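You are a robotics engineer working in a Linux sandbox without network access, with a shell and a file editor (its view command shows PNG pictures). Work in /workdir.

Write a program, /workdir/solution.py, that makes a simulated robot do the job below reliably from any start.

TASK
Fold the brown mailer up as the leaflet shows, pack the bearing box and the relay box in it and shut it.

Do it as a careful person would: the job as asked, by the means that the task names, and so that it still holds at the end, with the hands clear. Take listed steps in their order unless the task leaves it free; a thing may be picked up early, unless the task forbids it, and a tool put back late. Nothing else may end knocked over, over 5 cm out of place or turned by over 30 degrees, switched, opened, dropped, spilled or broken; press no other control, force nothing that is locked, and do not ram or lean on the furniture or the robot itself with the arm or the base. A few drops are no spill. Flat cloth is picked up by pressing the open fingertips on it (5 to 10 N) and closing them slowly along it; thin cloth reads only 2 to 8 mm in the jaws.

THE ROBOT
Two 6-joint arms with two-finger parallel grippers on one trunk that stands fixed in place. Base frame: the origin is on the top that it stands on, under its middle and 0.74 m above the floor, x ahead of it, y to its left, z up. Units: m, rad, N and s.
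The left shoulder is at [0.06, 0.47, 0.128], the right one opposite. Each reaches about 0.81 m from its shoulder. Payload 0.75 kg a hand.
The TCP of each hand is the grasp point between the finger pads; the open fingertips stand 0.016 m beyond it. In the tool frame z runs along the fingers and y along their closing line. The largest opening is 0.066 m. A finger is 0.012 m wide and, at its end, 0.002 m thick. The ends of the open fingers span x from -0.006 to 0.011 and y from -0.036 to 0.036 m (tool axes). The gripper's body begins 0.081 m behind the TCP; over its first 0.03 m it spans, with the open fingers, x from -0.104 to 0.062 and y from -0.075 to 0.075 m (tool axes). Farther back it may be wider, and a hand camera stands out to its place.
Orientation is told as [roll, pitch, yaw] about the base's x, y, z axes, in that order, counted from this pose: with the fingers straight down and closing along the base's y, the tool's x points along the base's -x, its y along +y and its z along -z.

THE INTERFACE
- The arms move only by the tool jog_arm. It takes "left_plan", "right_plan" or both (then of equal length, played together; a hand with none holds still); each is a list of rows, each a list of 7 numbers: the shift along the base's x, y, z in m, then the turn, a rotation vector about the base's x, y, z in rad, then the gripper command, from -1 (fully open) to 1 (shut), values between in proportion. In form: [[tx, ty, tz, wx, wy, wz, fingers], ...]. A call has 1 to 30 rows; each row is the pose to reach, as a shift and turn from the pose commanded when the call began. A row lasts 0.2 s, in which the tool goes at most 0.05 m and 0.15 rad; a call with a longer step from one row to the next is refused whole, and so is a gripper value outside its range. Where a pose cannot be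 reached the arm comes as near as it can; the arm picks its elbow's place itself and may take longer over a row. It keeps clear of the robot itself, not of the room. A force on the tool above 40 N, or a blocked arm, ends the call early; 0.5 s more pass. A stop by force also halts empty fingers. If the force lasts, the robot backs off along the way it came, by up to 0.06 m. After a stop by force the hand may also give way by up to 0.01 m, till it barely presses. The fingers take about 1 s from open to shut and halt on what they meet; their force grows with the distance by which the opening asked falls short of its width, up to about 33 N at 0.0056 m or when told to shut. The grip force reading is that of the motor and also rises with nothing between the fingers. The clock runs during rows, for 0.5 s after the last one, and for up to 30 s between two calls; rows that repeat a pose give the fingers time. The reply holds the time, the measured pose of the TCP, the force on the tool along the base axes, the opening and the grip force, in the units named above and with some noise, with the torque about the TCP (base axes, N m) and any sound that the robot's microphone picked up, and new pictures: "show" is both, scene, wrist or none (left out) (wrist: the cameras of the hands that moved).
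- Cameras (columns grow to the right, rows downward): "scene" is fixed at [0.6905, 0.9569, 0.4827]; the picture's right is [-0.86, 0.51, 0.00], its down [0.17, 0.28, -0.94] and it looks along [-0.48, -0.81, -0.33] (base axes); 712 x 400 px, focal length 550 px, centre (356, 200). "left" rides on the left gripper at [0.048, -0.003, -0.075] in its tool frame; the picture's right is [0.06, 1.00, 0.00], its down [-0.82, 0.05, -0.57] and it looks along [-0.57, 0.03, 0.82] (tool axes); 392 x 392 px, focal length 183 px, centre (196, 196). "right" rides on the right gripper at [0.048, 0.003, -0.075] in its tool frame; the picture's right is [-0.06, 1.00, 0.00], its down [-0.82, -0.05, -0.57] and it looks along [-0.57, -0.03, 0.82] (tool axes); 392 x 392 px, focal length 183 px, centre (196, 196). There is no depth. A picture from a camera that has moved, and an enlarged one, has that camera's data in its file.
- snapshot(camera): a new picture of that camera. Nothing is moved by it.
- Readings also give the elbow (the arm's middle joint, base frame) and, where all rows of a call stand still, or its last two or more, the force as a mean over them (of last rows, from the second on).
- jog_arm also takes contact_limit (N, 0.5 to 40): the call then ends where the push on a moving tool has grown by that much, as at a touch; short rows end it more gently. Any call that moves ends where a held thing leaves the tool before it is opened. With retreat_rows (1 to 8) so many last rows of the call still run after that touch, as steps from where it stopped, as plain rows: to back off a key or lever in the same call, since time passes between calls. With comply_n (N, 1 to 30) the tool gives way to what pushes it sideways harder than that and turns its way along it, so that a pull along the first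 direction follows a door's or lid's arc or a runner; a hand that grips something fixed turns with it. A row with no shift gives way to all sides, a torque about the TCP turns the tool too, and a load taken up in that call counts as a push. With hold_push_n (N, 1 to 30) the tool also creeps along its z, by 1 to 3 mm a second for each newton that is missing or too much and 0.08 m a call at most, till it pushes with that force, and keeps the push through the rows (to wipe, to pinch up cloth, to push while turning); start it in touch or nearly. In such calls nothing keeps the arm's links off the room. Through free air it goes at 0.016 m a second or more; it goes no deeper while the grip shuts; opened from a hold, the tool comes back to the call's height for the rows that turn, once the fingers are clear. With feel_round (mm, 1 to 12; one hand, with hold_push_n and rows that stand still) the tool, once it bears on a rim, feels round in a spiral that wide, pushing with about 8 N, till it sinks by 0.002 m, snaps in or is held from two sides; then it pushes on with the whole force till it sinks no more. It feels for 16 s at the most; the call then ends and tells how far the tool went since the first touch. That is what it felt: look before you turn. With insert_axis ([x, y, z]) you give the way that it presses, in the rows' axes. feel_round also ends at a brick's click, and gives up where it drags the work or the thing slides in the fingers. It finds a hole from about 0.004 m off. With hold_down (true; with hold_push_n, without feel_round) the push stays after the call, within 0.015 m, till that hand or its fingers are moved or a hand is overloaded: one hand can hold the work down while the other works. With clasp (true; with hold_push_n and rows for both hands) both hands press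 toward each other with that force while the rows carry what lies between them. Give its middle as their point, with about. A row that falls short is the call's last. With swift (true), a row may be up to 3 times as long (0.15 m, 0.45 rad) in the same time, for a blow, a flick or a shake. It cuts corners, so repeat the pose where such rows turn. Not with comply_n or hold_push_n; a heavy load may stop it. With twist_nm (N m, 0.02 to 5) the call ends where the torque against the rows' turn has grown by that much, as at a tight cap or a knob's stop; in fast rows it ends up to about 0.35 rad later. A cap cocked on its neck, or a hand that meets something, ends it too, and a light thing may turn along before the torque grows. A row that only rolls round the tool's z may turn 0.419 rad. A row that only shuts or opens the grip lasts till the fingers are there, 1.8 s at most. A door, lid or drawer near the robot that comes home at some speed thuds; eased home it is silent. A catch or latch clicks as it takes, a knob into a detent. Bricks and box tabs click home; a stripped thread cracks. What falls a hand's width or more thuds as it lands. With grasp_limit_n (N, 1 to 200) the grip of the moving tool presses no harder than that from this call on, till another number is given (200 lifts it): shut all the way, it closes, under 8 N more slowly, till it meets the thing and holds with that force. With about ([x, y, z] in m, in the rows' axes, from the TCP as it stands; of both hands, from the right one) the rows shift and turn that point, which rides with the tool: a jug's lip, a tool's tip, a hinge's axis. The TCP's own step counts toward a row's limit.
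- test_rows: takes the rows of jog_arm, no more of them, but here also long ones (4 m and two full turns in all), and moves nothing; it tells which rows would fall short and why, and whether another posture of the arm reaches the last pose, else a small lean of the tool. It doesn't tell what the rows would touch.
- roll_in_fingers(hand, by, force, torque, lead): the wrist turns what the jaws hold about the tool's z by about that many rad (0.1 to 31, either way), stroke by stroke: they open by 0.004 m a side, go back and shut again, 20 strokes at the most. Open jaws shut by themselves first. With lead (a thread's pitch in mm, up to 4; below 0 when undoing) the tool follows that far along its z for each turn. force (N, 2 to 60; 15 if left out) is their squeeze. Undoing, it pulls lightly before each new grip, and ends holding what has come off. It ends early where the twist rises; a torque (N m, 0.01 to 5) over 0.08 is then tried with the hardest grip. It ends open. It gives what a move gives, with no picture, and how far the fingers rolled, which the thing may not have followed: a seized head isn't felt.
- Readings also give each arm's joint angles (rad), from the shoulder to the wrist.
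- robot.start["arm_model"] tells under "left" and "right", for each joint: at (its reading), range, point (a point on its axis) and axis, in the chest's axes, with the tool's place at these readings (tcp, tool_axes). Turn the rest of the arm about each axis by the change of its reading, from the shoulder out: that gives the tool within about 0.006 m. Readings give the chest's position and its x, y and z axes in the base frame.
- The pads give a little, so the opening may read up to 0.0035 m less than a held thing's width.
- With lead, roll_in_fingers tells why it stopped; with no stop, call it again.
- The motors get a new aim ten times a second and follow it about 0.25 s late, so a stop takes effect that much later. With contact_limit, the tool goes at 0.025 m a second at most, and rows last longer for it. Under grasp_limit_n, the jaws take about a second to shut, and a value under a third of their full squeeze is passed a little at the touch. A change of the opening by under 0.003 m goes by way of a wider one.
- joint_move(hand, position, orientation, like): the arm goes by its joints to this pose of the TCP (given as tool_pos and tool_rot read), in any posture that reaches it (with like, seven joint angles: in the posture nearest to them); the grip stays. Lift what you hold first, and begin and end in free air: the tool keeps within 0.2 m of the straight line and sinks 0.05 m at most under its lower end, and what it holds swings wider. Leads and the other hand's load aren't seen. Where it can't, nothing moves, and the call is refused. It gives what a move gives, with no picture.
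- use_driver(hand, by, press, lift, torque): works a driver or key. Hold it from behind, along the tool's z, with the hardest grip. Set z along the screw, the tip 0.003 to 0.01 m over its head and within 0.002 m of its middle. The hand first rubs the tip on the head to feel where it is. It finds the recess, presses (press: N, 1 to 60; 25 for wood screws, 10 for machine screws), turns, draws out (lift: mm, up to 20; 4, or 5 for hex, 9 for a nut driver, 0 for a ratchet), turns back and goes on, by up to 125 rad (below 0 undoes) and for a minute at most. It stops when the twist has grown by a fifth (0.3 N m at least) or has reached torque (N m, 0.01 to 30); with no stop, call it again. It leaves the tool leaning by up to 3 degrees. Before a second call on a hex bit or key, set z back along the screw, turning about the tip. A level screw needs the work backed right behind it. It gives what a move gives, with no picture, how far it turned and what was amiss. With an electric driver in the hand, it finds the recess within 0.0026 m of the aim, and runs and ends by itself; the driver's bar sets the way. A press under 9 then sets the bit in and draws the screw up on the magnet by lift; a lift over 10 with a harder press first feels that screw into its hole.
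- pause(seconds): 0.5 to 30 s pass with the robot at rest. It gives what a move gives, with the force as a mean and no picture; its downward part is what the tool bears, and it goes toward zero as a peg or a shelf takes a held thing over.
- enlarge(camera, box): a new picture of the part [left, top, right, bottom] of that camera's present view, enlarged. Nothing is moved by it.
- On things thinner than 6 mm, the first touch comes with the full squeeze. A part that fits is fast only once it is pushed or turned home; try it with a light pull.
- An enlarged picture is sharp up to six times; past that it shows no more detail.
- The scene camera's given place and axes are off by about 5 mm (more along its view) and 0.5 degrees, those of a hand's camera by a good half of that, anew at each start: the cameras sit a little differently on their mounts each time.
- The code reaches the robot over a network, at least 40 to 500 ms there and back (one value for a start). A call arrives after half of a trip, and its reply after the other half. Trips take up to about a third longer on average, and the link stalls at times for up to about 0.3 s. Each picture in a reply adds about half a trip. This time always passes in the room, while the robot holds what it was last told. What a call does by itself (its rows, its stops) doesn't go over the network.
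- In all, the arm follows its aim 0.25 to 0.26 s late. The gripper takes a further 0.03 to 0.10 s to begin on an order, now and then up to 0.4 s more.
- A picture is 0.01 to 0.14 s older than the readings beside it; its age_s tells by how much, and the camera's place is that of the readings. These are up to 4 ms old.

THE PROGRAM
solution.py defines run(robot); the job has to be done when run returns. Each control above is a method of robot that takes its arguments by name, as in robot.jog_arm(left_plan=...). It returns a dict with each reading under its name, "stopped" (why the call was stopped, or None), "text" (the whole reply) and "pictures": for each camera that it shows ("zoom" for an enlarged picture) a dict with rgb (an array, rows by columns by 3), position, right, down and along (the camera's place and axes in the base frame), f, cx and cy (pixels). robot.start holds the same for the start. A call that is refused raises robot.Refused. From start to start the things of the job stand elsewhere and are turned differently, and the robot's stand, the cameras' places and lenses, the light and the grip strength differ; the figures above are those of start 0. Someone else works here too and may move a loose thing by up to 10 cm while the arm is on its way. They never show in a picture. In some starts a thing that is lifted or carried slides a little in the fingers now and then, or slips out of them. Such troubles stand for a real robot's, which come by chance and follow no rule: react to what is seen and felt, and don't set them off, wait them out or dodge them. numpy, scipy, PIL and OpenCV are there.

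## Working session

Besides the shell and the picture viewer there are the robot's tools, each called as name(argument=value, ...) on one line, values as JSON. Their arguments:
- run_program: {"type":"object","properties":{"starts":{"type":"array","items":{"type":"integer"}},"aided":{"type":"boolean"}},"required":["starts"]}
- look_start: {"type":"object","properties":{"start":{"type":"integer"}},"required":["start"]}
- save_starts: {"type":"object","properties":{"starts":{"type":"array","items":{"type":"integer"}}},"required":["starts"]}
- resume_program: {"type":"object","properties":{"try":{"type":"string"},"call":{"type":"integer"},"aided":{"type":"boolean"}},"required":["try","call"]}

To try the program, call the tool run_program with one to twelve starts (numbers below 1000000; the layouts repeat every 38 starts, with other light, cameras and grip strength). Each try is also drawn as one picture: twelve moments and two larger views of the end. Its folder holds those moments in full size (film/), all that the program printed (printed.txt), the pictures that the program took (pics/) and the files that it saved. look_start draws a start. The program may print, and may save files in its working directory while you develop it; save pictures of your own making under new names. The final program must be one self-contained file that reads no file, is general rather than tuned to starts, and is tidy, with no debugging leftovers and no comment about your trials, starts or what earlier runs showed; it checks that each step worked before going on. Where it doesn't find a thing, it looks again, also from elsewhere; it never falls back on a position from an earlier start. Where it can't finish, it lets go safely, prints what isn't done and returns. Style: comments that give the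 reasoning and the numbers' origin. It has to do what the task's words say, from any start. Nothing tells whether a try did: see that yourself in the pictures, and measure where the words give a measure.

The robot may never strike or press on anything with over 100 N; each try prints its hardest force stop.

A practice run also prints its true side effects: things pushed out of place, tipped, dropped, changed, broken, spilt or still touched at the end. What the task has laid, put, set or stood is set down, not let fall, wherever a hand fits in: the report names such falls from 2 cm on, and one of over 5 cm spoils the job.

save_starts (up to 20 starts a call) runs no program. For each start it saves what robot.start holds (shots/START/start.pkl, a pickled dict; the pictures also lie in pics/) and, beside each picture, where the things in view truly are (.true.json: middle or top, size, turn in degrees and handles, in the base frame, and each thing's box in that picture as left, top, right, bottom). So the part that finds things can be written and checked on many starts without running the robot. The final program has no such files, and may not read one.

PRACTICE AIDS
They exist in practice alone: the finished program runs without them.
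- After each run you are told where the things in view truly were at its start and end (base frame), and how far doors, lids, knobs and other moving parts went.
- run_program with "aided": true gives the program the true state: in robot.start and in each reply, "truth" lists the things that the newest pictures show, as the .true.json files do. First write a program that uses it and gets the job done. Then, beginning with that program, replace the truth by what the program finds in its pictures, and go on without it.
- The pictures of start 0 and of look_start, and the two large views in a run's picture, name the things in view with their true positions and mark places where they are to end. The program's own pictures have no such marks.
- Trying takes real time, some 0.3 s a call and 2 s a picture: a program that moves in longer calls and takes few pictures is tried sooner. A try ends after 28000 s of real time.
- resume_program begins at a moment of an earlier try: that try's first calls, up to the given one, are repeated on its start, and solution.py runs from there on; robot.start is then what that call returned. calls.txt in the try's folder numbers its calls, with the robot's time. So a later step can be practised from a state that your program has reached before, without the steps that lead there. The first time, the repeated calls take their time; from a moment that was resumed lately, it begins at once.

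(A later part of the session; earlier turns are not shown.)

run_program(starts=[15200,15201,15203,15206,15207,15209,15210,15212,15213,15214,15215,15217])

```text
start 15200: the program ran to its end; ended at 810 s after 434 calls; force stops 0; side effects: none; picture: runs/128_start15200/film.png
truly, at the start (base frame, m): brown mailer middle [0.187, 0.027, 0.002], turned 105.0 degrees; bearing box middle [0.061, -0.309, 0.008], turned -131.0 degrees; brown mailer inside top [0.183, 0.026, 0.003], turned 105.0 degrees; relay box middle [0.102, 0.284, 0.009], turned -1.0 degrees; brown mailer right front ear middle [0.236, 0.158, 0.002], turned to -0.0 degrees (shut 90.0, open 0.0); brown mailer front wall middle [0.267, 0.048, 0.002], turned to 0.0 degrees (shut 90.0, open 0.0); brown mailer left wall top middle [0.227, -0.124, 0.002], turned to 0.0 degrees (shut 90.0, open 0.0); brown mailer left front ear middle [0.295, -0.062, 0.002], turned to -0.0 degrees (shut 90.0, open 0.0); brown mailer left outer wall middle [0.219, -0.092, 0.002], turned to -0.0 degrees (shut 90.0, open 0.0); brown mailer left inner wall middle [0.236, -0.155, 0.002], turned to 0.0 degrees (shut 90.0, open 0.0); brown mailer left back ear middle [0.137, -0.104, 0.002], turned to 0.0 degrees (shut 90.0, open 0.0); brown mailer right outer wall middle [0.155, 0.146, 0.002], turned to -0.0 degrees (shut 90.0, open 0.0); brown mailer right wall top middle [0.146, 0.177, 0.002], turned to 0.0 degrees (shut 90.0, open 0.0); brown mailer right inner wall middle [0.138, 0.209, 0.002], turned to 0.0 degrees (shut 90.0, open 0.0); brown mailer back wall middle [0.106, 0.005, 0.002], turned to -0.0 degrees (shut 90.0, open 0.0); brown mailer left lid wing middle [0.053, -0.116, 0.002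], turned to 0.0 degrees (shut 90.0, open 0.0)
truly, at the end (base frame, m): brown mailer left wall top middle [0.209, -0.092, 0.06], turned to 93.4 degrees (shut 90.0, open 0.0); brown mailer right wall top middle [0.217, 0.088, 0.061], turned to 89.0 degrees (shut 90.0, open 0.0); brown mailer left outer wall middle [0.209, -0.095, 0.031], turned to 89.5 degrees (shut 90.0, open 0.0); brown mailer right outer wall middle [0.217, 0.092, 0.031], turned to 89.5 degrees (shut 90.0, open 0.0); brown mailer left lid wing middle [0.207, -0.082, 0.037], turned to 94.5 degrees (shut 90.0, open 0.0); brown mailer right lid wing middle [0.214, 0.079, 0.037], turned to 94.5 degrees (shut 90.0, open 0.0); brown mailer right inner wall middle [0.217, 0.085, 0.032], turned to 90.3 degrees (shut 90.0, open 0.0); brown mailer left inner wall middle [0.209, -0.088, 0.031], turned to 85.8 degrees (shut 90.0, open 0.0); brown mailer lid middle [0.211, -0.002, 0.059], turned to 92.7 degrees (shut 90.0, open 0.0); brown mailer front wall middle [0.266, -0.004, 0.031], turned to 91.1 degrees (shut 90.0, open 0.0); brown mailer back wall middle [0.159, 0.001, 0.031], turned to 89.4 degrees (shut 90.0, open 0.0)
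truly, parts that move: brown mailer right front ear turns from 90 (shut) to 0 (open) degrees: -0 at the start, -43.6 to 157.9 on the way, 89.5 at the end; brown mailer front wall turns from 90 (shut) to 0 (open) degrees: 0 at the start, 0 to 152.3 on the way, 91.1 at the end; brown mailer left wall top turns from 90 (shut) to 0 (open) degrees: 0 at the start, 0 to 94.7 on the way, 93.4 at the end; brown mailer left front ear turns from 90 (shut) to 0 (open) degrees: -0 at the start, -43.6 to 159.1 on the way, 89.5 at the end; brown mailer left outer wall turns from 90 (shut) to 0 (open) degrees: -0 at the start, -0.2 to 90.6 on the way, 89.5 at the end; brown mailer left inner wall turns from 90 (shut) to 0 (open) degrees: 0 at the start, 0 to 109.9 on the way, 85.8 at the end; brown mailer left back ear turns from 90 (shut) to 0 (open) degrees: 0 at the start, 0 to 172 on the way, 89.5 at the end; brown mailer right outer wall turns from 90 (shut) to 0 (open) degrees: -0 at the start, -0.2 to 90.5 on the way, 89.5 at the end
The mailer is folded, packed and shut.

start 15201: the program ran to its end; ended at 799 s after 420 calls; force stops 0; side effects: none; picture: runs/128_start15201/film.png
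truly, at the start (base frame, m): brown mailer middle [0.226, 0.013, 0.002], turned 75.0 degrees; bearing box middle [0.129, -0.266, 0.008], turned -114.0 degrees; brown mailer inside top [0.223, 0.014, 0.003], turned 75.0 degrees; relay box middle [0.173, 0.254, 0.009], turned -109.0 degrees; brown mailer right front ear middle [0.336, 0.101, 0.002], turned to -0.0 degrees (shut 90.0, open 0.0); brown mailer right inner wall middle [0.276, 0.194, 0.002], turned to 0.0 degrees (shut 90.0, open 0.0); brown mailer right wall top middle [0.267, 0.163, 0.002], turned to 0.0 degrees (shut 90.0, open 0.0); brown mailer right outer wall middle [0.259, 0.131, 0.002], turned to -0.0 degrees (shut 90.0, open 0.0); brown mailer left front ear middle [0.276, -0.119, 0.002], turned to -0.0 degrees (shut 90.0, open 0.0); brown mailer front wall middle [0.307, -0.009, 0.002], turned to 0.0 degrees (shut 90.0, open 0.0); brown mailer left outer wall middle [0.194, -0.106, 0.002], turned to -0.0 degrees (shut 90.0, open 0.0); brown mailer left wall top middle [0.186, -0.138, 0.002], turned to 0.0 degrees (shut 90.0, open 0.0); brown mailer right back ear middle [0.177, 0.144, 0.002], turned to 0.0 degrees (shut 90.0, open 0.0); brown mailer left inner wall middle [0.177, -0.169, 0.002], turned to 0.0 degrees (shut 90.0, open 0.0); brown mailer left back ear middle [0.117, -0.075, 0.002], turned to 0.0 degrees (shut 90.0, open 0.0); brown mailer back wall middle [0.146, 0.035, 0.002], turned to -0.0 degrees (shut 90.0, open 0.0)
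truly, at the end (base frame, m): brown mailer middle [0.214, -0.005, 0.002], turned 86.0 degrees; brown mailer left wall top middle [0.207, -0.095, 0.061], turned to 88.1 degrees (shut 90.0, open 0.0); brown mailer right wall top middle [0.22, 0.085, 0.061], turned to 89.0 degrees (shut 90.0, open 0.0); brown mailer left outer wall middle [0.207, -0.098, 0.031], turned to 89.5 degrees (shut 90.0, open 0.0); brown mailer left lid wing middle [0.205, -0.085, 0.037], turned to 95.2 degrees (shut 90.0, open 0.0); brown mailer left inner wall middle [0.207, -0.091, 0.032], turned to 91.2 degrees (shut 90.0, open 0.0); brown mailer right outer wall middle [0.221, 0.088, 0.031], turned to 89.5 degrees (shut 90.0, open 0.0); brown mailer right lid wing middle [0.217, 0.075, 0.037], turned to 94.6 degrees (shut 90.0, open 0.0); brown mailer right inner wall middle [0.22, 0.081, 0.032], turned to 90.3 degrees (shut 90.0, open 0.0); brown mailer lid middle [0.211, -0.005, 0.059], turned to 92.8 degrees (shut 90.0, open 0.0); brown mailer front wall middle [0.267, -0.009, 0.031], turned to 91.3 degrees (shut 90.0, open 0.0); brown mailer back wall middle [0.16, -0.001, 0.031], turned to 89.3 degrees (shut 90.0, open 0.0); leaflet middle [-0.188, -0.098, 0.133], turned 87.0 degrees
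truly, parts that move: brown mailer right front ear turns from 90 (shut) to 0 (open) degrees: -0 at the start, -36.4 to 157.6 on the way, 89.5 at the end; brown mailer right inner wall turns from 90 (shut) to 0 (open) degrees: 0 at the start, 0 to 110.3 on the way, 90.3 at the end; brown mailer right wall top turns from 90 (shut) to 0 (open) degrees: 0 at the start, 0 to 98 on the way, 89 at the end; brown mailer right outer wall turns from 90 (shut) to 0 (open) degrees: -0 at the start, -0.2 to 90.6 on the way, 89.5 at the end; brown mailer left front ear turns from 90 (shut) to 0 (open) degrees: -0 at the start, -36.4 to 158.3 on the way, 89.5 at the end; brown mailer front wall turns from 90 (shut) to 0 (open) degrees: 0 at the start, 0 to 150.4 on the way, 91.3 at the end; brown mailer left outer wall turns from 90 (shut) to 0 (open) degrees: -0 at the start, -0.2 to 90.6 on the way, 89.5 at the end; brown mailer left wall top turns from 90 (shut) to 0 (open) degrees: 0 at the start, 0 to 91.2 on the way, 88.1 at the end
The mailer is folded, packed and shut.

start 15203: the program ran to its end; ended at 957 s after 431 calls; force stops 0; side effects: none; picture: runs/128_start15203/film.png
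truly, at the start (base frame, m): brown mailer middle [0.159, 0.022, 0.002], turned 65.0 degrees; bearing box middle [0.108, -0.353, 0.008], turned 156.0 degrees; brown mailer inside top [0.156, 0.024, 0.003], turned 65.0 degrees; relay box middle [0.088, 0.279, 0.009], turned -35.0 degrees; brown mailer left front ear middle [0.186, -0.115, 0.002], turned to -0.0 degrees (shut 90.0, open 0.0); brown mailer front wall middle [0.235, -0.013, 0.002], turned to 0.0 degrees (shut 90.0, open 0.0); brown mailer right front ear middle [0.282, 0.09, 0.002], turned to -0.0 degrees (shut 90.0, open 0.0); brown mailer right inner wall middle [0.239, 0.193, 0.002], turned to 0.0 degrees (shut 90.0, open 0.0); brown mailer right wall top middle [0.225, 0.163, 0.002], turned to 0.0 degrees (shut 90.0, open 0.0); brown mailer right outer wall middle [0.211, 0.134, 0.002], turned to -0.0 degrees (shut 90.0, open 0.0); brown mailer left outer wall middle [0.107, -0.089, 0.002], turned to -0.0 degrees (shut 90.0, open 0.0); brown mailer left wall top middle [0.093, -0.119, 0.002], turned to 0.0 degrees (shut 90.0, open 0.0); brown mailer right back ear middle [0.133, 0.16, 0.002], turned to 0.0 degrees (shut 90.0, open 0.0); brown mailer left inner wall middle [0.08, -0.148, 0.002], turned to 0.0 degrees (shut 90.0, open 0.0); brown mailer back wall middle [0.084, 0.058, 0.002], turned to -0.0 degrees (shut 90.0, open 0.0); brown mailer left back ear middle [0.037, -0.046, 0.002], turned to 0.0 degrees (shut 90.0, open 0.0)
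truly, at the end (base frame, m): brown mailer left wall top middle [0.205, -0.098, 0.061], turned to 88.0 degrees (shut 90.0, open 0.0); brown mailer right wall top middle [0.227, 0.081, 0.06], turned to 91.5 degrees (shut 90.0, open 0.0); brown mailer left outer wall middle [0.205, -0.102, 0.031], turned to 89.5 degrees (shut 90.0, open 0.0); brown mailer left lid wing middle [0.204, -0.088, 0.037], turned to 95.3 degrees (shut 90.0, open 0.0); brown mailer left inner wall middle [0.206, -0.095, 0.032], turned to 91.3 degrees (shut 90.0, open 0.0); brown mailer right outer wall middle [0.228, 0.084, 0.031], turned to 89.5 degrees (shut 90.0, open 0.0); brown mailer right lid wing middle [0.223, 0.071, 0.037], turned to 95.1 degrees (shut 90.0, open 0.0); brown mailer right inner wall middle [0.227, 0.077, 0.031], turned to 87.8 degrees (shut 90.0, open 0.0); brown mailer lid middle [0.214, -0.009, 0.059], turned to 92.7 degrees (shut 90.0, open 0.0); brown mailer front wall middle [0.269, -0.015, 0.031], turned to 91.2 degrees (shut 90.0, open 0.0); brown mailer back wall middle [0.162, -0.002, 0.031], turned to 89.3 degrees (shut 90.0, open 0.0)
truly, parts that move: brown mailer left front ear turns from 90 (shut) to 0 (open) degrees: -0 at the start, -39.3 to 158.6 on the way, 89.5 at the end; brown mailer front wall turns from 90 (shut) to 0 (open) degrees: 0 at the start, 0 to 151.1 on the way, 91.2 at the end; brown mailer right front ear turns from 90 (shut) to 0 (open) degrees: -0 at the start, -39.3 to 158 on the way, 89.5 at the end; brown mailer right inner wall turns from 90 (shut) to 0 (open) degrees: 0 at the start, 0 to 108.5 on the way, 87.8 at the end; brown mailer right wall top turns from 90 (shut) to 0 (open) degrees: 0 at the start, 0 to 98 on the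 way, 91.5 at the end; brown mailer right outer wall turns from 90 (shut) to 0 (open) degrees: -0 at the start, -0.2 to 90.6 on the way, 89.5 at the end; brown mailer left outer wall turns from 90 (shut) to 0 (open) degrees: -0 at the start, -0.2 to 90.7 on the way, 89.5 at the end; brown mailer left wall top turns from 90 (shut) to 0 (open) degrees: 0 at the start, 0 to 95.3 on the way, 88 at the end
The mailer is folded, packed and shut.

start 15206: the program ran to its end; ended at 840 s after 445 calls; force stops 0; side effects: none; picture: runs/128_start15206/film.png
truly, at the start (base frame, m): brown mailer middle [0.221, 0.021, 0.002], turned 107.0 degrees; bearing box middle [0.142, -0.189, 0.008], turned -39.0 degrees; brown mailer inside top [0.217, 0.02, 0.003], turned 107.0 degrees; relay box middle [0.014, 0.255, 0.009], turned -161.0 degrees; brown mailer left front ear middle [0.332, -0.064, 0.002], turned to -0.0 degrees (shut 90.0, open 0.0); brown mailer right front ear middle [0.266, 0.153, 0.002], turned to -0.0 degrees (shut 90.0, open 0.0); brown mailer left outer wall middle [0.256, -0.097, 0.002], turned to -0.0 degrees (shut 90.0, open 0.0); brown mailer left wall top middle [0.266, -0.128, 0.002], turned to 0.0 degrees (shut 90.0, open 0.0); brown mailer front wall middle [0.3, 0.045, 0.002], turned to 0.0 degrees (shut 90.0, open 0.0); brown mailer left inner wall middle [0.276, -0.159, 0.002], turned to 0.0 degrees (shut 90.0, open 0.0); brown mailer right outer wall middle [0.185, 0.138, 0.002], turned to -0.0 degrees (shut 90.0, open 0.0); brown mailer right wall top middle [0.175, 0.17, 0.002], turned to 0.0 degrees (shut 90.0, open 0.0); brown mailer right inner wall middle [0.166, 0.201, 0.002], turned to 0.0 degrees (shut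 90.0, open 0.0); brown mailer left back ear middle [0.175, -0.112, 0.002], turned to 0.0 degrees (shut 90.0, open 0.0); brown mailer right back ear middle [0.109, 0.105, 0.002], turned to 0.0 degrees (shut 90.0, open 0.0); brown mailer back wall middle [0.141, -0.004, 0.002], turned to -0.0 degrees (shut 90.0, open 0.0)
truly, at the end (base frame, m): brown mailer middle [0.225, -0.011, 0.002], turned 80.0 degrees; brown mailer left wall top middle [0.209, -0.1, 0.06], turned to 91.8 degrees (shut 90.0, open 0.0); brown mailer right wall top middle [0.242, 0.078, 0.06], turned to 91.7 degrees (shut 90.0, open 0.0); brown mailer left outer wall middle [0.209, -0.103, 0.031], turned to 89.5 degrees (shut 90.0, open 0.0); brown mailer left lid wing middle [0.209, -0.09, 0.037], turned to 94.3 degrees (shut 90.0, open 0.0); brown mailer left inner wall middle [0.21, -0.096, 0.031], turned to 87.5 degrees (shut 90.0, open 0.0); brown mailer right outer wall middle [0.242, 0.081, 0.031], turned to 89.5 degrees (shut 90.0, open 0.0); brown mailer right lid wing middle [0.237, 0.068, 0.037], turned to 94.7 degrees (shut 90.0, open 0.0); brown mailer right inner wall middle [0.241, 0.074, 0.031], turned to 87.6 degrees (shut 90.0, open 0.0); brown mailer lid middle [0.223, -0.011, 0.059], turned to 92.7 degrees (shut 90.0, open 0.0); brown mailer tuck flap middle [0.275, -0.02, 0.031], turned to 86.7 degrees (shut 90.0, open 0.0); brown mailer front wall middle [0.278, -0.021, 0.031], turned to 91.2 degrees (shut 90.0, open 0.0); brown mailer back wall middle [0.172, -0.001, 0.031], turned to 89.4 degrees (shut 90.0, open 0.0); leaflet middle [-0.176, 0.094, 0.133], turned 95.0 degrees
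truly, parts that move: brown mailer left front ear turns from 90 (shut) to 0 (open) degrees: -0 at the start, -32.2 to 157.5 on the way, 89.5 at the end; brown mailer right front ear turns from 90 (shut) to 0 (open) degrees: -0 at the start, -32.2 to 157.8 on the way, 89.5 at the end; brown mailer left outer wall turns from 90 (shut) to 0 (open) degrees: -0 at the start, -0.2 to 90.6 on the way, 89.5 at the end; brown mailer left wall top turns from 90 (shut) to 0 (open) degrees: 0 at the start, 0 to 97.5 on the way, 91.8 at the end; brown mailer front wall turns from 90 (shut) to 0 (open) degrees: 0 at the start, 0 to 149.4 on the way, 91.2 at the end; brown mailer left inner wall turns from 90 (shut) to 0 (open) degrees: 0 at the start, 0 to 110 on the way, 87.5 at the end; brown mailer right outer wall turns from 90 (shut) to 0 (open) degrees: -0 at the start, -0.2 to 90.5 on the way, 89.5 at the end; brown mailer right wall top turns from 90 (shut) to 0 (open) degrees: 0 at the start, 0 to 98.2 on the way, 91.7 at the end
The mailer is folded, packed and shut.

start 15207: the program ran to its end; ended at 976 s after 423 calls; force stops 0; side effects: none; picture: runs/128_start15207/film.png
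truly, at the start (base frame, m): brown mailer middle [0.238, -0.049, 0.002], turned 91.0 degrees; bearing box middle [0.104, -0.296, 0.008], turned -76.0 degrees; brown mailer inside top [0.234, -0.049, 0.003], turned 91.0 degrees; relay box middle [0.088, 0.269, 0.009], turned -176.0 degrees; brown mailer right front ear middle [0.319, 0.065, 0.002], turned to -0.0 degrees (shut 90.0, open 0.0); brown mailer front wall middle [0.321, -0.048, 0.002], turned to 0.0 degrees (shut 90.0, open 0.0); brown mailer right outer wall middle [0.237, 0.074, 0.002], turned to -0.0 degrees (shut 90.0, open 0.0); brown mailer right wall top middle [0.237, 0.107, 0.002], turned to 0.0 degrees (shut 90.0, open 0.0); brown mailer right inner wall middle [0.236, 0.139, 0.002], turned to 0.0 degrees (shut 90.0, open 0.0); brown mailer right back ear middle [0.155, 0.064, 0.002], turned to 0.0 degrees (shut 90.0, open 0.0); brown mailer left front ear middle [0.321, -0.162, 0.002], turned to -0.0 degrees (shut 90.0, open 0.0); brown mailer back wall middle [0.154, -0.05, 0.002], turned to -0.0 degrees (shut 90.0, open 0.0); brown mailer left outer wall middle [0.239, -0.172, 0.002], turned to -0.0 degrees (shut 90.0, open 0.0); brown mailer left wall top middle [0.239, -0.205, 0.002], turned to 0.0 degrees (shut 90.0, open 0.0); brown mailer left inner wall middle [0.24, -0.237, 0.002], turned to 0.0 degrees (shut 90.0, open 0.0); brown mailer right lid wing middle [0.071, 0.053, 0.002], turned to 0.0 degrees (shut 90.0, open 0.0)
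truly, at the end (base frame, m): brown mailer left wall top middle [0.217, -0.095, 0.06], turned to 93.9 degrees (shut 90.0, open 0.0); brown mailer right wall top middle [0.238, 0.084, 0.06], turned to 92.7 degrees (shut 90.0, open 0.0); brown mailer left outer wall middle [0.217, -0.098, 0.031], turned to 89.6 degrees (shut 90.0, open 0.0); brown mailer left lid wing middle [0.216, -0.085, 0.037], turned to 95.2 degrees (shut 90.0, open 0.0); brown mailer left inner wall middle [0.217, -0.091, 0.031], turned to 85.4 degrees (shut 90.0, open 0.0); brown mailer right outer wall middle [0.238, 0.088, 0.031], turned to 89.5 degrees (shut 90.0, open 0.0); brown mailer right lid wing middle [0.234, 0.074, 0.037], turned to 95.4 degrees (shut 90.0, open 0.0); brown mailer right inner wall middle [0.237, 0.08, 0.031], turned to 86.6 degrees (shut 90.0, open 0.0); brown mailer lid middle [0.225, -0.005, 0.059], turned to 92.8 degrees (shut 90.0, open 0.0); brown mailer tuck flap middle [0.277, -0.011, 0.031], turned to 86.7 degrees (shut 90.0, open 0.0); brown mailer front wall middle [0.28, -0.011, 0.031], turned to 91.2 degrees (shut 90.0, open 0.0); brown mailer back wall middle [0.173, 0.001, 0.031], turned to 89.3 degrees (shut 90.0, open 0.0); leaflet middle [-0.197, 0.057, 0.133], turned 83.0 degrees
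truly, parts that move: brown mailer right front ear turns from 90 (shut) to 0 (open) degrees: -0 at the start, -34.2 to 158.7 on the way, 89.5 at the end; brown mailer front wall turns from 90 (shut) to 0 (open) degrees: 0 at the start, 0 to 149.9 on the way, 91.2 at the end; brown mailer right outer wall turns from 90 (shut) to 0 (open) degrees: -0 at the start, -0.2 to 90.6 on the way, 89.5 at the end; brown mailer right wall top turns from 90 (shut) to 0 (open) degrees: 0 at the start, 0 to 98 on the way, 92.7 at the end; brown mailer right inner wall turns from 90 (shut) to 0 (open) degrees: 0 at the start, 0 to 109.1 on the way, 86.6 at the end; brown mailer right back ear turns from 90 (shut) to 0 (open) degrees: 0 at the start, 0 to 172 on the way, 89.5 at the end; brown mailer left front ear turns from 90 (shut) to 0 (open) degrees: -0 at the start, -34.2 to 159.3 on the way, 89.5 at the end; brown mailer back wall turns from 90 (shut) to 0 (open) degrees: -0 at the start, -0 to 92.6 on the way, 89.3 at the end
The mailer is folded, packed and shut.

start 15209: the program ran to its end; ended at 863 s after 467 calls; force stops 1, the hardest at 40 N; side effects: none; picture: runs/128_start15209/film.png
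truly, at the start (base frame, m): brown mailer middle [0.178, -0.018, 0.002], turned 53.0 degrees; bearing box middle [0.105, -0.254, 0.008], turned 98.0 degrees; brown mailer inside top [0.175, -0.016, 0.003], turned 53.0 degrees; relay box middle [-0.006, 0.265, 0.009], turned -6.0 degrees; brown mailer right inner wall middle [0.291, 0.133, 0.002], turned to 0.0 degrees (shut 90.0, open 0.0); brown mailer right wall top middle [0.271, 0.107, 0.002], turned to 0.0 degrees (shut 90.0, open 0.0); brown mailer right outer wall middle [0.252, 0.081, 0.002], turned to -0.0 degrees (shut 90.0, open 0.0); brown mailer right front ear middle [0.312, 0.024, 0.002], turned to -0.0 degrees (shut 90.0, open 0.0); brown mailer right back ear middle [0.18, 0.122, 0.002], turned to 0.0 degrees (shut 90.0, open 0.0); brown mailer front wall middle [0.245, -0.068, 0.002], turned to 0.0 degrees (shut 90.0, open 0.0); brown mailer left front ear middle [0.176, -0.158, 0.002], turned to -0.0 degrees (shut 90.0, open 0.0); brown mailer right lid wing middle [0.107, 0.164, 0.002], turned to 0.0 degrees (shut 90.0, open 0.0); brown mailer back wall middle [0.111, 0.032, 0.002], turned to -0.0 degrees (shut 90.0, open 0.0); brown mailer left outer wall middle [0.105, -0.117, 0.002], turned to -0.0 degrees (shut 90.0, open 0.0); brown mailer left wall top middle [0.085, -0.143, 0.002], turned to 0.0 degrees (shut 90.0, open 0.0); brown mailer lid middle [0.045, 0.081, 0.002], turned to -0.0 degrees (shut 90.0, open 0.0)
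truly, at the end (base frame, m): brown mailer left wall top middle [0.205, -0.092, 0.061], turned to 88.0 degrees (shut 90.0, open 0.0); brown mailer right wall top middle [0.221, 0.088, 0.06], turned to 91.8 degrees (shut 90.0, open 0.0); brown mailer left outer wall middle [0.205, -0.095, 0.031], turned to 89.5 degrees (shut 90.0, open 0.0); brown mailer left lid wing middle [0.203, -0.082, 0.037], turned to 94.6 degrees (shut 90.0, open 0.0); brown mailer right outer wall middle [0.221, 0.091, 0.031], turned to 89.5 degrees (shut 90.0, open 0.0); brown mailer left inner wall middle [0.205, -0.088, 0.032], turned to 91.3 degrees (shut 90.0, open 0.0); brown mailer right lid wing middle [0.217, 0.078, 0.037], turned to 94.6 degrees (shut 90.0, open 0.0); brown mailer right inner wall middle [0.22, 0.084, 0.031], turned to 87.5 degrees (shut 90.0, open 0.0); brown mailer lid middle [0.21, -0.002, 0.059], turned to 92.8 degrees (shut 90.0, open 0.0); brown mailer front wall middle [0.266, -0.006, 0.031], turned to 91.2 degrees (shut 90.0, open 0.0); brown mailer back wall middle [0.159, 0.003, 0.031], turned to 89.3 degrees (shut 90.0, open 0.0)
truly, parts that move: brown mailer right inner wall turns from 90 (shut) to 0 (open) degrees: 0 at the start, 0 to 109.4 on the way, 87.5 at the end; brown mailer right wall top turns from 90 (shut) to 0 (open) degrees: 0 at the start, 0 to 98 on the way, 91.8 at the end; brown mailer right outer wall turns from 90 (shut) to 0 (open) degrees: -0 at the start, -0.2 to 90.6 on the way, 89.5 at the end; brown mailer right front ear turns from 90 (shut) to 0 (open) degrees: -0 at the start, -39.9 to 157.7 on the way, 89.5 at the end; brown mailer right back ear turns from 90 (shut) to 0 (open) degrees: 0 at the start, 0 to 172 on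 the way, 89.5 at the end; brown mailer front wall turns from 90 (shut) to 0 (open) degrees: 0 at the start, 0 to 151.3 on the way, 91.2 at the end; brown mailer left front ear turns from 90 (shut) to 0 (open) degrees: -0 at the start, -39.9 to 159.3 on the way, 89.5 at the end; brown mailer right lid wing turns from 90 (shut) to 0 (open) degrees: 0 at the start, -0.4 to 172 on the way, 94.6 at the end
The mailer is folded, packed and shut.

start 15210: the program ran to its end; ended at 826 s after 440 calls; force stops 0; side effects: none; picture: runs/128_start15210/film.png
truly, at the start (base frame, m): brown mailer middle [0.227, -0.049, 0.002], turned 66.0 degrees; bearing box middle [0.149, -0.353, 0.008], turned -23.0 degrees; brown mailer inside top [0.224, -0.048, 0.003], turned 66.0 degrees; relay box middle [0.131, 0.211, 0.009], turned 179.0 degrees; brown mailer right front ear middle [0.349, 0.021, 0.002], turned to -0.0 degrees (shut 90.0, open 0.0); brown mailer right wall top middle [0.291, 0.093, 0.002], turned to 0.0 degrees (shut 90.0, open 0.0); brown mailer right outer wall middle [0.277, 0.063, 0.002], turned to -0.0 degrees (shut 90.0, open 0.0); brown mailer right inner wall middle [0.304, 0.123, 0.002], turned to 0.0 degrees (shut 90.0, open 0.0); brown mailer front wall middle [0.304, -0.083, 0.002], turned to 0.0 degrees (shut 90.0, open 0.0); brown mailer right back ear middle [0.198, 0.088, 0.002], turned to 0.0 degrees (shut 90.0, open 0.0); brown mailer back wall middle [0.151, -0.015, 0.002], turned to -0.0 degrees (shut 90.0, open 0.0); brown mailer left front ear middle [0.256, -0.186, 0.002], turned to -0.0 degrees (shut 90.0, open 0.0); brown mailer right lid wing middle [0.118, 0.113, 0.002], turned to 0.0 degrees (shut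 90.0, open 0.0); brown mailer lid middle [0.076, 0.018, 0.002], turned to -0.0 degrees (shut 90.0, open 0.0); brown mailer left outer wall middle [0.178, -0.162, 0.002], turned to -0.0 degrees (shut 90.0, open 0.0); brown mailer left inner wall middle [0.151, -0.221, 0.002], turned to 0.0 degrees (shut 90.0, open 0.0)
truly, at the end (base frame, m): brown mailer left wall top middle [0.205, -0.095, 0.06], turned to 93.6 degrees (shut 90.0, open 0.0); brown mailer right wall top middle [0.229, 0.084, 0.06], turned to 93.0 degrees (shut 90.0, open 0.0); brown mailer left outer wall middle [0.204, -0.098, 0.031], turned to 89.5 degrees (shut 90.0, open 0.0); brown mailer left lid wing middle [0.203, -0.085, 0.037], turned to 94.4 degrees (shut 90.0, open 0.0); brown mailer left inner wall middle [0.205, -0.091, 0.031], turned to 85.7 degrees (shut 90.0, open 0.0); brown mailer right outer wall middle [0.229, 0.087, 0.031], turned to 89.5 degrees (shut 90.0, open 0.0); brown mailer right lid wing middle [0.225, 0.074, 0.037], turned to 94.7 degrees (shut 90.0, open 0.0); brown mailer right inner wall middle [0.228, 0.08, 0.031], turned to 86.3 degrees (shut 90.0, open 0.0); brown mailer lid middle [0.214, -0.005, 0.059], turned to 92.8 degrees (shut 90.0, open 0.0); brown mailer tuck flap middle [0.267, -0.012, 0.031], turned to 86.7 degrees (shut 90.0, open 0.0); brown mailer front wall middle [0.269, -0.013, 0.031], turned to 91.2 degrees (shut 90.0, open 0.0); brown mailer back wall middle [0.163, 0.002, 0.031], turned to 89.3 degrees (shut 90.0, open 0.0)
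truly, parts that move: brown mailer right front ear turns from 90 (shut) to 0 (open) degrees: -0 at the start, -35.3 to 156.7 on the way, 89.5 at the end; brown mailer right wall top turns from 90 (shut) to 0 (open) degrees: 0 at the start, 0 to 96.5 on the way, 93 at the end; brown mailer right outer wall turns from 90 (shut) to 0 (open) degrees: -0 at the start, -0.2 to 90.6 on the way, 89.5 at the end; brown mailer right inner wall turns from 90 (shut) to 0 (open) degrees: 0 at the start, 0 to 109.4 on the way, 86.3 at the end; brown mailer front wall turns from 90 (shut) to 0 (open) degrees: 0 at the start, 0 to 150.2 on the way, 91.2 at the end; brown mailer right back ear turns from 90 (shut) to 0 (open) degrees: 0 at the start, 0 to 172 on the way, 89.5 at the end; brown mailer back wall turns from 90 (shut) to 0 (open) degrees: -0 at the start, -0 to 92.6 on the way, 89.3 at the end; brown mailer left front ear turns from 90 (shut) to 0 (open) degrees: -0 at the start, -35.3 to 157.1 on the way, 89.5 at the end
The mailer is folded, packed and shut.

start 15212: the program ran to its end; ended at 856 s after 422 calls; force stops 0; side effects: none; picture: runs/128_start15212/film.png
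truly, at the start (base frame, m): brown mailer middle [0.24, -0.014, 0.002], turned 106.0 degrees; bearing box middle [0.084, -0.242, 0.008], turned 87.0 degrees; brown mailer inside top [0.236, -0.015, 0.003], turned 106.0 degrees; relay box middle [0.071, 0.168, 0.009], turned 19.0 degrees; brown mailer right front ear middle [0.286, 0.119, 0.002], turned to -0.0 degrees (shut 90.0, open 0.0); brown mailer front wall middle [0.319, 0.01, 0.002], turned to 0.0 degrees (shut 90.0, open 0.0); brown mailer right outer wall middle [0.205, 0.104, 0.002], turned to -0.0 degrees (shut 90.0, open 0.0); brown mailer left inner wall middle [0.293, -0.194, 0.002], turned to 0.0 degrees (shut 90.0, open 0.0); brown mailer right wall top middle [0.195, 0.136, 0.002], turned to 0.0 degrees (shut 90.0, open 0.0); brown mailer left wall top middle [0.284, -0.163, 0.002], turned to 0.0 degrees (shut 90.0, open 0.0); brown mailer right inner wall middle [0.186, 0.167, 0.002], turned to 0.0 degrees (shut 90.0, open 0.0); brown mailer left outer wall middle [0.274, -0.132, 0.002], turned to -0.0 degrees (shut 90.0, open 0.0); brown mailer left front ear middle [0.35, -0.099, 0.002], turned to -0.0 degrees (shut 90.0, open 0.0); brown mailer right back ear middle [0.129, 0.072, 0.002], turned to 0.0 degrees (shut 90.0, open 0.0); brown mailer left back ear middle [0.193, -0.146, 0.002], turned to 0.0 degrees (shut 90.0, open 0.0); brown mailer back wall middle [0.159, -0.037, 0.002], turned to -0.0 degrees (shut 90.0, open 0.0)
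truly, at the end (base frame, m): brown mailer left wall top middle [0.203, -0.094, 0.06], turned to 93.4 degrees (shut 90.0, open 0.0); brown mailer right wall top middle [0.222, 0.085, 0.06], turned to 92.1 degrees (shut 90.0, open 0.0); brown mailer left outer wall middle [0.202, -0.097, 0.031], turned to 89.5 degrees (shut 90.0, open 0.0); brown mailer left lid wing middle [0.201, -0.084, 0.037], turned to 93.5 degrees (shut 90.0, open 0.0); brown mailer left inner wall middle [0.203, -0.09, 0.031], turned to 85.9 degrees (shut 90.0, open 0.0); brown mailer right outer wall middle [0.223, 0.089, 0.031], turned to 89.5 degrees (shut 90.0, open 0.0); brown mailer right lid wing middle [0.219, 0.076, 0.037], turned to 94.7 degrees (shut 90.0, open 0.0); brown mailer right inner wall middle [0.222, 0.082, 0.031], turned to 87.2 degrees (shut 90.0, open 0.0); brown mailer lid middle [0.21, -0.004, 0.059], turned to 92.9 degrees (shut 90.0, open 0.0); brown mailer front wall middle [0.266, -0.01, 0.031], turned to 91.3 degrees (shut 90.0, open 0.0); brown mailer back wall middle [0.158, 0.002, 0.031], turned to 89.3 degrees (shut 90.0, open 0.0); leaflet middle [-0.181, -0.055, 0.133], turned 97.0 degrees
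truly, parts that move: brown mailer right front ear turns from 90 (shut) to 0 (open) degrees: -0 at the start, -38.9 to 157.5 on the way, 89.5 at the end; brown mailer front wall turns from 90 (shut) to 0 (open) degrees: 0 at the start, 0 to 151.1 on the way, 91.3 at the end; brown mailer right outer wall turns from 90 (shut) to 0 (open) degrees: -0 at the start, -0.2 to 90.5 on the way, 89.5 at the end; brown mailer left inner wall turns from 90 (shut) to 0 (open) degrees: 0 at the start, 0 to 111.4 on the way, 85.9 at the end; brown mailer right wall top turns from 90 (shut) to 0 (open) degrees: 0 at the start, 0 to 97.7 on the way, 92.1 at the end; brown mailer left wall top turns from 90 (shut) to 0 (open) degrees: 0 at the start, 0 to 94.2 on the way, 93.4 at the end; brown mailer right inner wall turns from 90 (shut) to 0 (open) degrees: 0 at the start, 0 to 109.6 on the way, 87.2 at the end; brown mailer left outer wall turns from 90 (shut) to 0 (open) degrees: -0 at the start, -0.2 to 90.7 on the way, 89.5 at the end
The mailer is folded, packed and shut.

start 15213: the program ran to its end; ended at 917 s after 447 calls; force stops 0; side effects: none; picture: runs/128_start15213/film.png
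truly, at the start (base frame, m): brown mailer middle [0.205, -0.042, 0.002], turned 61.0 degrees; bearing box middle [0.098, -0.265, 0.008], turned -46.0 degrees; brown mailer inside top [0.202, -0.04, 0.003], turned 61.0 degrees; relay box middle [0.002, 0.208, 0.009], turned 123.0 degrees; brown mailer right front ear middle [0.332, 0.017, 0.002], turned to -0.0 degrees (shut 90.0, open 0.0); brown mailer right wall top middle [0.281, 0.094, 0.002], turned to 0.0 degrees (shut 90.0, open 0.0); brown mailer right inner wall middle [0.297, 0.122, 0.002], turned to 0.0 degrees (shut 90.0, open 0.0); brown mailer right outer wall middle [0.265, 0.065, 0.002], turned to -0.0 degrees (shut 90.0, open 0.0); brown mailer right back ear middle [0.189, 0.097, 0.002], turned to 0.0 degrees (shut 90.0, open 0.0); brown mailer front wall middle [0.278, -0.083, 0.002], turned to 0.0 degrees (shut 90.0, open 0.0); brown mailer back wall middle [0.132, -0.001, 0.002], turned to -0.0 degrees (shut 90.0, open 0.0); brown mailer right lid wing middle [0.111, 0.129, 0.002], turned to 0.0 degrees (shut 90.0, open 0.0); brown mailer left front ear middle [0.222, -0.181, 0.002], turned to -0.0 degrees (shut 90.0, open 0.0); brown mailer left outer wall middle [0.146, -0.15, 0.002], turned to -0.0 degrees (shut 90.0, open 0.0); brown mailer left wall top middle [0.13, -0.178, 0.002], turned to 0.0 degrees (shut 90.0, open 0.0); brown mailer lid middle [0.061, 0.038, 0.002], turned to -0.0 degrees (shut 90.0, open 0.0)
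truly, at the end (base frame, m): brown mailer left wall top middle [0.202, -0.101, 0.061], turned to 88.3 degrees (shut 90.0, open 0.0); brown mailer right wall top middle [0.231, 0.077, 0.06], turned to 91.1 degrees (shut 90.0, open 0.0); brown mailer left outer wall middle [0.202, -0.104, 0.031], turned to 89.5 degrees (shut 90.0, open 0.0); brown mailer left lid wing middle [0.202, -0.091, 0.037], turned to 95.0 degrees (shut 90.0, open 0.0); brown mailer left inner wall middle [0.203, -0.097, 0.032], turned to 91.0 degrees (shut 90.0, open 0.0); brown mailer right outer wall middle [0.232, 0.08, 0.031], turned to 89.5 degrees (shut 90.0, open 0.0); brown mailer right lid wing middle [0.227, 0.067, 0.037], turned to 95.1 degrees (shut 90.0, open 0.0); brown mailer right inner wall middle [0.23, 0.073, 0.031], turned to 88.2 degrees (shut 90.0, open 0.0); brown mailer lid middle [0.215, -0.012, 0.059], turned to 92.5 degrees (shut 90.0, open 0.0); brown mailer tuck flap middle [0.267, -0.02, 0.031], turned to 86.9 degrees (shut 90.0, open 0.0); brown mailer front wall middle [0.27, -0.02, 0.031], turned to 91.0 degrees (shut 90.0, open 0.0); brown mailer back wall middle [0.163, -0.003, 0.031], turned to 89.5 degrees (shut 90.0, open 0.0); leaflet middle [-0.211, -0.085, 0.133], turned 96.0 degrees
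truly, parts that move: brown mailer right front ear turns from 90 (shut) to 0 (open) degrees: -0 at the start, -39.6 to 157.1 on the way, 89.5 at the end; brown mailer right wall top turns from 90 (shut) to 0 (open) degrees: 0 at the start, 0 to 98.1 on the way, 91.1 at the end; brown mailer right inner wall turns from 90 (shut) to 0 (open) degrees: 0 at the start, -0.2 to 101.1 on the way, 88.2 at the end; brown mailer right outer wall turns from 90 (shut) to 0 (open) degrees: -0 at the start, -0.2 to 90.5 on the way, 89.5 at the end; brown mailer right back ear turns from 90 (shut) to 0 (open) degrees: 0 at the start, 0 to 172 on the way, 89.5 at the end; brown mailer front wall turns from 90 (shut) to 0 (open) degrees: 0 at the start, 0 to 151.2 on the way, 91 at the end; brown mailer back wall turns from 90 (shut) to 0 (open) degrees: -0 at the start, -0 to 92.6 on the way, 89.5 at the end; brown mailer right lid wing turns from 90 (shut) to 0 (open) degrees: 0 at the start, 0 to 172 on the way, 95.1 at the end
The mailer is folded, packed and shut.

start 15214: the program ran to its end; ended at 922 s after 488 calls; force stops 0; side effects: none; picture: runs/128_start15214/film.png
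truly, at the start (base frame, m): brown mailer middle [0.123, 0.017, 0.002], turned -96.0 degrees; bearing box middle [0.25, 0.202, 0.008], turned 54.0 degrees; brown mailer inside top [0.127, 0.017, 0.003], turned -96.0 degrees; relay box middle [0.191, -0.227, 0.009], turned 94.0 degrees; leaflet middle [0.493, -0.061, 0.133], turned -100.0 degrees; brown mailer right lid wing middle [0.278, -0.102, 0.002], turned to 0.0 degrees (shut 90.0, open 0.0); brown mailer tuck flap middle [0.366, -0.007, 0.002], turned to -0.0 degrees (shut 90.0, open 0.0); brown mailer right back ear middle [0.194, -0.104, 0.002], turned to 0.0 degrees (shut 90.0, open 0.0); brown mailer lid middle [0.288, 0.001, 0.002], turned to -0.0 degrees (shut 90.0, open 0.0); brown mailer left lid wing middle [0.299, 0.104, 0.002], turned to 0.0 degrees (shut 90.0, open 0.0); brown mailer back wall middle [0.207, 0.009, 0.002], turned to -0.0 degrees (shut 90.0, open 0.0); brown mailer left back ear middle [0.216, 0.122, 0.002], turned to 0.0 degrees (shut 90.0, open 0.0); brown mailer right outer wall middle [0.111, -0.105, 0.002], turned to -0.0 degrees (shut 90.0, open 0.0); brown mailer right wall top middle [0.108, -0.138, 0.002], turned to 0.0 degrees (shut 90.0, open 0.0); brown mailer right inner wall middle [0.105, -0.17, 0.002], turned to 0.0 degrees (shut 90.0, open 0.0); brown mailer left inner wall middle [0.142, 0.204, 0.002], turned to 0.0 degrees (shut 90.0, open 0.0)
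truly, at the end (base frame, m): brown mailer middle [0.193, -0.002, 0.002], turned 86.0 degrees; brown mailer right wall top middle [0.199, 0.088, 0.06], turned to 92.0 degrees (shut 90.0, open 0.0); brown mailer left wall top middle [0.187, -0.092, 0.06], turned to 92.5 degrees (shut 90.0, open 0.0); brown mailer right outer wall middle [0.2, 0.091, 0.031], turned to 89.5 degrees (shut 90.0, open 0.0); brown mailer left outer wall middle [0.187, -0.095, 0.031], turned to 89.5 degrees (shut 90.0, open 0.0); brown mailer right lid wing middle [0.196, 0.078, 0.037], turned to 94.3 degrees (shut 90.0, open 0.0); brown mailer right inner wall middle [0.199, 0.084, 0.031], turned to 87.3 degrees (shut 90.0, open 0.0); brown mailer left lid wing middle [0.185, -0.082, 0.037], turned to 94.3 degrees (shut 90.0, open 0.0); brown mailer left inner wall middle [0.187, -0.088, 0.031], turned to 86.8 degrees (shut 90.0, open 0.0); brown mailer lid middle [0.191, -0.002, 0.059], turned to 92.8 degrees (shut 90.0, open 0.0); brown mailer front wall middle [0.246, -0.006, 0.031], turned to 91.2 degrees (shut 90.0, open 0.0); brown mailer back wall middle [0.139, 0.002, 0.031], turned to 89.3 degrees (shut 90.0, open 0.0); leaflet middle [0.498, -0.061, 0.133], turned -99.0 degrees; marker pen middle [0.548, -0.39, 0.009], turned -70.0 degrees
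truly, parts that move: brown mailer right lid wing turns from 90 (shut) to 0 (open) degrees: 0 at the start, 0 to 172 on the way, 94.3 at the end; brown mailer tuck flap turns from 90 (shut) to 0 (open) degrees: -0 at the start, -0 to 105.7 on the way, 86.7 at the end; brown mailer right back ear turns from 90 (shut) to 0 (open) degrees: 0 at the start, 0 to 172 on the way, 89.5 at the end; brown mailer lid turns from 90 (shut) to 0 (open) degrees: -0 at the start, -13.9 to 97.4 on the way, 92.8 at the end; brown mailer left lid wing turns from 90 (shut) to 0 (open) degrees: 0 at the start, 0 to 172 on the way, 94.3 at the end; brown mailer back wall turns from 90 (shut) to 0 (open) degrees: -0 at the start, -0.1 to 92.6 on the way, 89.3 at the end; brown mailer left back ear turns from 90 (shut) to 0 (open) degrees: 0 at the start, 0 to 172 on the way, 89.5 at the end; brown mailer right outer wall turns from 90 (shut) to 0 (open) degrees: -0 at the start, -0.2 to 90.5 on the way, 89.5 at the end
The mailer is folded, packed and shut.

start 15215: the program ran to its end; ended at 652 s after 299 calls; force stops 1, the hardest at 40 N; side effects: none; picture: runs/128_start15215/film.png
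truly, at the start (base frame, m): brown mailer middle [0.168, -0.023, 0.002], turned 90.0 degrees; bearing box middle [0.031, -0.185, 0.008], turned 96.0 degrees; brown mailer inside top [0.164, -0.023, 0.003], turned 90.0 degrees; relay box middle [0.049, 0.185, 0.009], turned -166.0 degrees; brown mailer right front ear middle [0.25, 0.09, 0.002], turned to -0.0 degrees (shut 90.0, open 0.0); brown mailer left front ear middle [0.249, -0.137, 0.002], turned to -0.0 degrees (shut 90.0, open 0.0); brown mailer front wall middle [0.251, -0.023, 0.002], turned to 0.0 degrees (shut 90.0, open 0.0); brown mailer right outer wall middle [0.168, 0.1, 0.002], turned to -0.0 degrees (shut 90.0, open 0.0); brown mailer right wall top middle [0.168, 0.133, 0.002], turned to 0.0 degrees (shut 90.0, open 0.0); brown mailer left inner wall middle [0.167, -0.211, 0.002], turned to 0.0 degrees (shut 90.0, open 0.0); brown mailer right inner wall middle [0.168, 0.165, 0.002], turned to 0.0 degrees (shut 90.0, open 0.0); brown mailer left wall top middle [0.167, -0.179, 0.002], turned to 0.0 degrees (shut 90.0, open 0.0); brown mailer left outer wall middle [0.167, -0.146, 0.002], turned to -0.0 degrees (shut 90.0, open 0.0); brown mailer right back ear middle [0.086, 0.091, 0.002], turned to 0.0 degrees (shut 90.0, open 0.0); brown mailer left back ear middle [0.085, -0.137, 0.002], turned to 0.0 degrees (shut 90.0, open 0.0); brown mailer back wall middle [0.084, -0.023, 0.002], turned to -0.0 degrees (shut 90.0, open 0.0)
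truly, at the end (base frame, m): brown mailer middle [0.234, 0.002, 0.002], turned 91.0 degrees; bearing box middle [0.032, -0.218, 0.008], turned 96.0 degrees; brown mailer inside top [0.23, 0.002, 0.003], turned 91.0 degrees; relay box middle [0.049, 0.185, 0.009], turned -166.0 degrees; brown mailer left inner wall middle [0.236, -0.144, 0.078], turned to 16.7 degrees (shut 90.0, open 0.0); brown mailer left lid wing middle [0.171, -0.102, 0.113], turned to 0.6 degrees (shut 90.0, open 0.0); brown mailer right lid wing middle [0.168, 0.105, 0.113], turned to 0.6 degrees (shut 90.0, open 0.0); brown mailer left wall top middle [0.236, -0.132, 0.048], turned to 5.5 degrees (shut 90.0, open 0.0); brown mailer right wall top middle [0.233, 0.093, 0.06], turned to 93.1 degrees (shut 90.0, open 0.0); brown mailer left outer wall middle [0.236, -0.111, 0.024], turned to 48.2 degrees (shut 90.0, open 0.0); brown mailer right outer wall middle [0.233, 0.096, 0.031], turned to 89.5 degrees (shut 90.0, open 0.0); brown mailer right back ear middle [0.2, 0.092, 0.032], turned to 89.4 degrees (shut 90.0, open 0.0); brown mailer right inner wall middle [0.233, 0.089, 0.031], turned to 86.2 degrees (shut 90.0, open 0.0); brown mailer left back ear middle [0.202, -0.086, 0.032], turned to 96.0 degrees (shut 90.0, open 0.0); brown mailer right front ear middle [0.265, 0.093, 0.031], turned to 89.4 degrees (shut 90.0, open 0.0); brown mailer tuck flap middle [0.162, 0.001, 0.19], turned to -0.0 degrees (shut 90.0, open 0.0)
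truly, parts that move: brown mailer right front ear turns from 90 (shut) to 0 (open) degrees: -0 at the start, -27.8 to 157.3 on the way, 89.4 at the end; brown mailer left front ear turns from 90 (shut) to 0 (open) degrees: -0 at the start, -27.8 to 157.4 on the way, 97.7 at the end; brown mailer front wall turns from 90 (shut) to 0 (open) degrees: 0 at the start, 0 to 148.4 on the way, 86.5 at the end; brown mailer right outer wall turns from 90 (shut) to 0 (open) degrees: -0 at the start, -0.2 to 90.6 on the way, 89.5 at the end; brown mailer right wall top turns from 90 (shut) to 0 (open) degrees: 0 at the start, 0 to 97.9 on the way, 93.1 at the end; brown mailer left inner wall turns from 90 (shut) to 0 (open) degrees: 0 at the start, 0 to 39.7 on the way, 16.7 at the end; brown mailer right inner wall turns from 90 (shut) to 0 (open) degrees: 0 at the start, 0 to 109.1 on the way, 86.2 at the end; brown mailer left wall top turns from 90 (shut) to 0 (open) degrees: 0 at the start, 0 to 12.1 on the way, 5.5 at the end
Stopped: the mailer was not found in the expected shape. Not done: roll the right side wall; set the tray straight; pack the boxes; fold the wings; fold the tuck flap; lower the lid; tuck the flap in; press the mailer shut.

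start 15217: the program ran to its end; ended at 886 s after 433 calls; force stops 0; side effects: none; picture: runs/128_start15217/film.png
truly, at the start (base frame, m): brown mailer middle [0.244, -0.031, 0.002], turned 78.0 degrees; bearing box middle [0.063, -0.206, 0.008], turned 8.0 degrees; brown mailer inside top [0.24, -0.03, 0.003], turned 78.0 degrees; relay box middle [0.13, 0.192, 0.009], turned 175.0 degrees; brown mailer left front ear middle [0.301, -0.159, 0.002], turned to -0.0 degrees (shut 90.0, open 0.0); brown mailer right front ear middle [0.347, 0.064, 0.002], turned to -0.0 degrees (shut 90.0, open 0.0); brown mailer right wall top middle [0.275, 0.122, 0.002], turned to 0.0 degrees (shut 90.0, open 0.0); brown mailer right outer wall middle [0.269, 0.089, 0.002], turned to -0.0 degrees (shut 90.0, open 0.0); brown mailer right inner wall middle [0.282, 0.153, 0.002], turned to 0.0 degrees (shut 90.0, open 0.0); brown mailer left outer wall middle [0.219, -0.152, 0.002], turned to -0.0 degrees (shut 90.0, open 0.0); brown mailer front wall middle [0.325, -0.048, 0.002], turned to 0.0 degrees (shut 90.0, open 0.0); brown mailer left wall top middle [0.212, -0.184, 0.002], turned to 0.0 degrees (shut 90.0, open 0.0); brown mailer left inner wall middle [0.206, -0.215, 0.002], turned to 0.0 degrees (shut 90.0, open 0.0); brown mailer right back ear middle [0.186, 0.097, 0.002], turned to 0.0 degrees (shut 90.0, open 0.0); brown mailer left back ear middle [0.14, -0.126, 0.002], turned to 0.0 degrees (shut 90.0, open 0.0); brown mailer back wall middle [0.162, -0.014, 0.002], turned to -0.0 degrees (shut 90.0, open 0.0)
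truly, at the end (base frame, m): brown mailer left wall top middle [0.209, -0.097, 0.06], turned to 92.1 degrees (shut 90.0, open 0.0); brown mailer right wall top middle [0.231, 0.082, 0.06], turned to 92.3 degrees (shut 90.0, open 0.0); brown mailer left outer wall middle [0.208, -0.1, 0.031], turned to 89.5 degrees (shut 90.0, open 0.0); brown mailer left lid wing middle [0.207, -0.086, 0.037], turned to 95.0 degrees (shut 90.0, open 0.0); brown mailer left inner wall middle [0.209, -0.093, 0.031], turned to 87.2 degrees (shut 90.0, open 0.0); brown mailer right outer wall middle [0.232, 0.086, 0.031], turned to 89.5 degrees (shut 90.0, open 0.0); brown mailer right lid wing middle [0.227, 0.073, 0.037], turned to 95.0 degrees (shut 90.0, open 0.0); brown mailer right inner wall middle [0.231, 0.079, 0.031], turned to 87.0 degrees (shut 90.0, open 0.0); brown mailer lid middle [0.218, -0.007, 0.059], turned to 92.7 degrees (shut 90.0, open 0.0); brown mailer tuck flap middle [0.27, -0.013, 0.031], turned to 86.7 degrees (shut 90.0, open 0.0); brown mailer front wall middle [0.273, -0.014, 0.031], turned to 91.2 degrees (shut 90.0, open 0.0); brown mailer back wall middle [0.166, 0.0, 0.031], turned to 89.3 degrees (shut 90.0, open 0.0); leaflet middle [-0.2, 0.064, 0.133], turned 86.0 degrees
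truly, parts that move: brown mailer left front ear turns from 90 (shut) to 0 (open) degrees: -0 at the start, -30.1 to 157.9 on the way, 89.5 at the end; brown mailer right front ear turns from 90 (shut) to 0 (open) degrees: -0 at the start, -30.1 to 156.4 on the way, 89.5 at the end; brown mailer right wall top turns from 90 (shut) to 0 (open) degrees: 0 at the start, 0 to 98.3 on the way, 92.3 at the end; brown mailer right outer wall turns from 90 (shut) to 0 (open) degrees: -0 at the start, -0.2 to 90.5 on the way, 89.5 at the end; brown mailer right inner wall turns from 90 (shut) to 0 (open) degrees: 0 at the start, 0 to 110.5 on the way, 87 at the end; brown mailer left outer wall turns from 90 (shut) to 0 (open) degrees: -0 at the start, -0.2 to 90.6 on the way, 89.5 at the end; brown mailer front wall turns from 90 (shut) to 0 (open) degrees: 0 at the start, 0 to 149 on the way, 91.2 at the end; brown mailer left wall top turns from 90 (shut) to 0 (open) degrees: 0 at the start, 0 to 95.1 on the way, 92.1 at the end
The mailer is folded, packed and shut.
```

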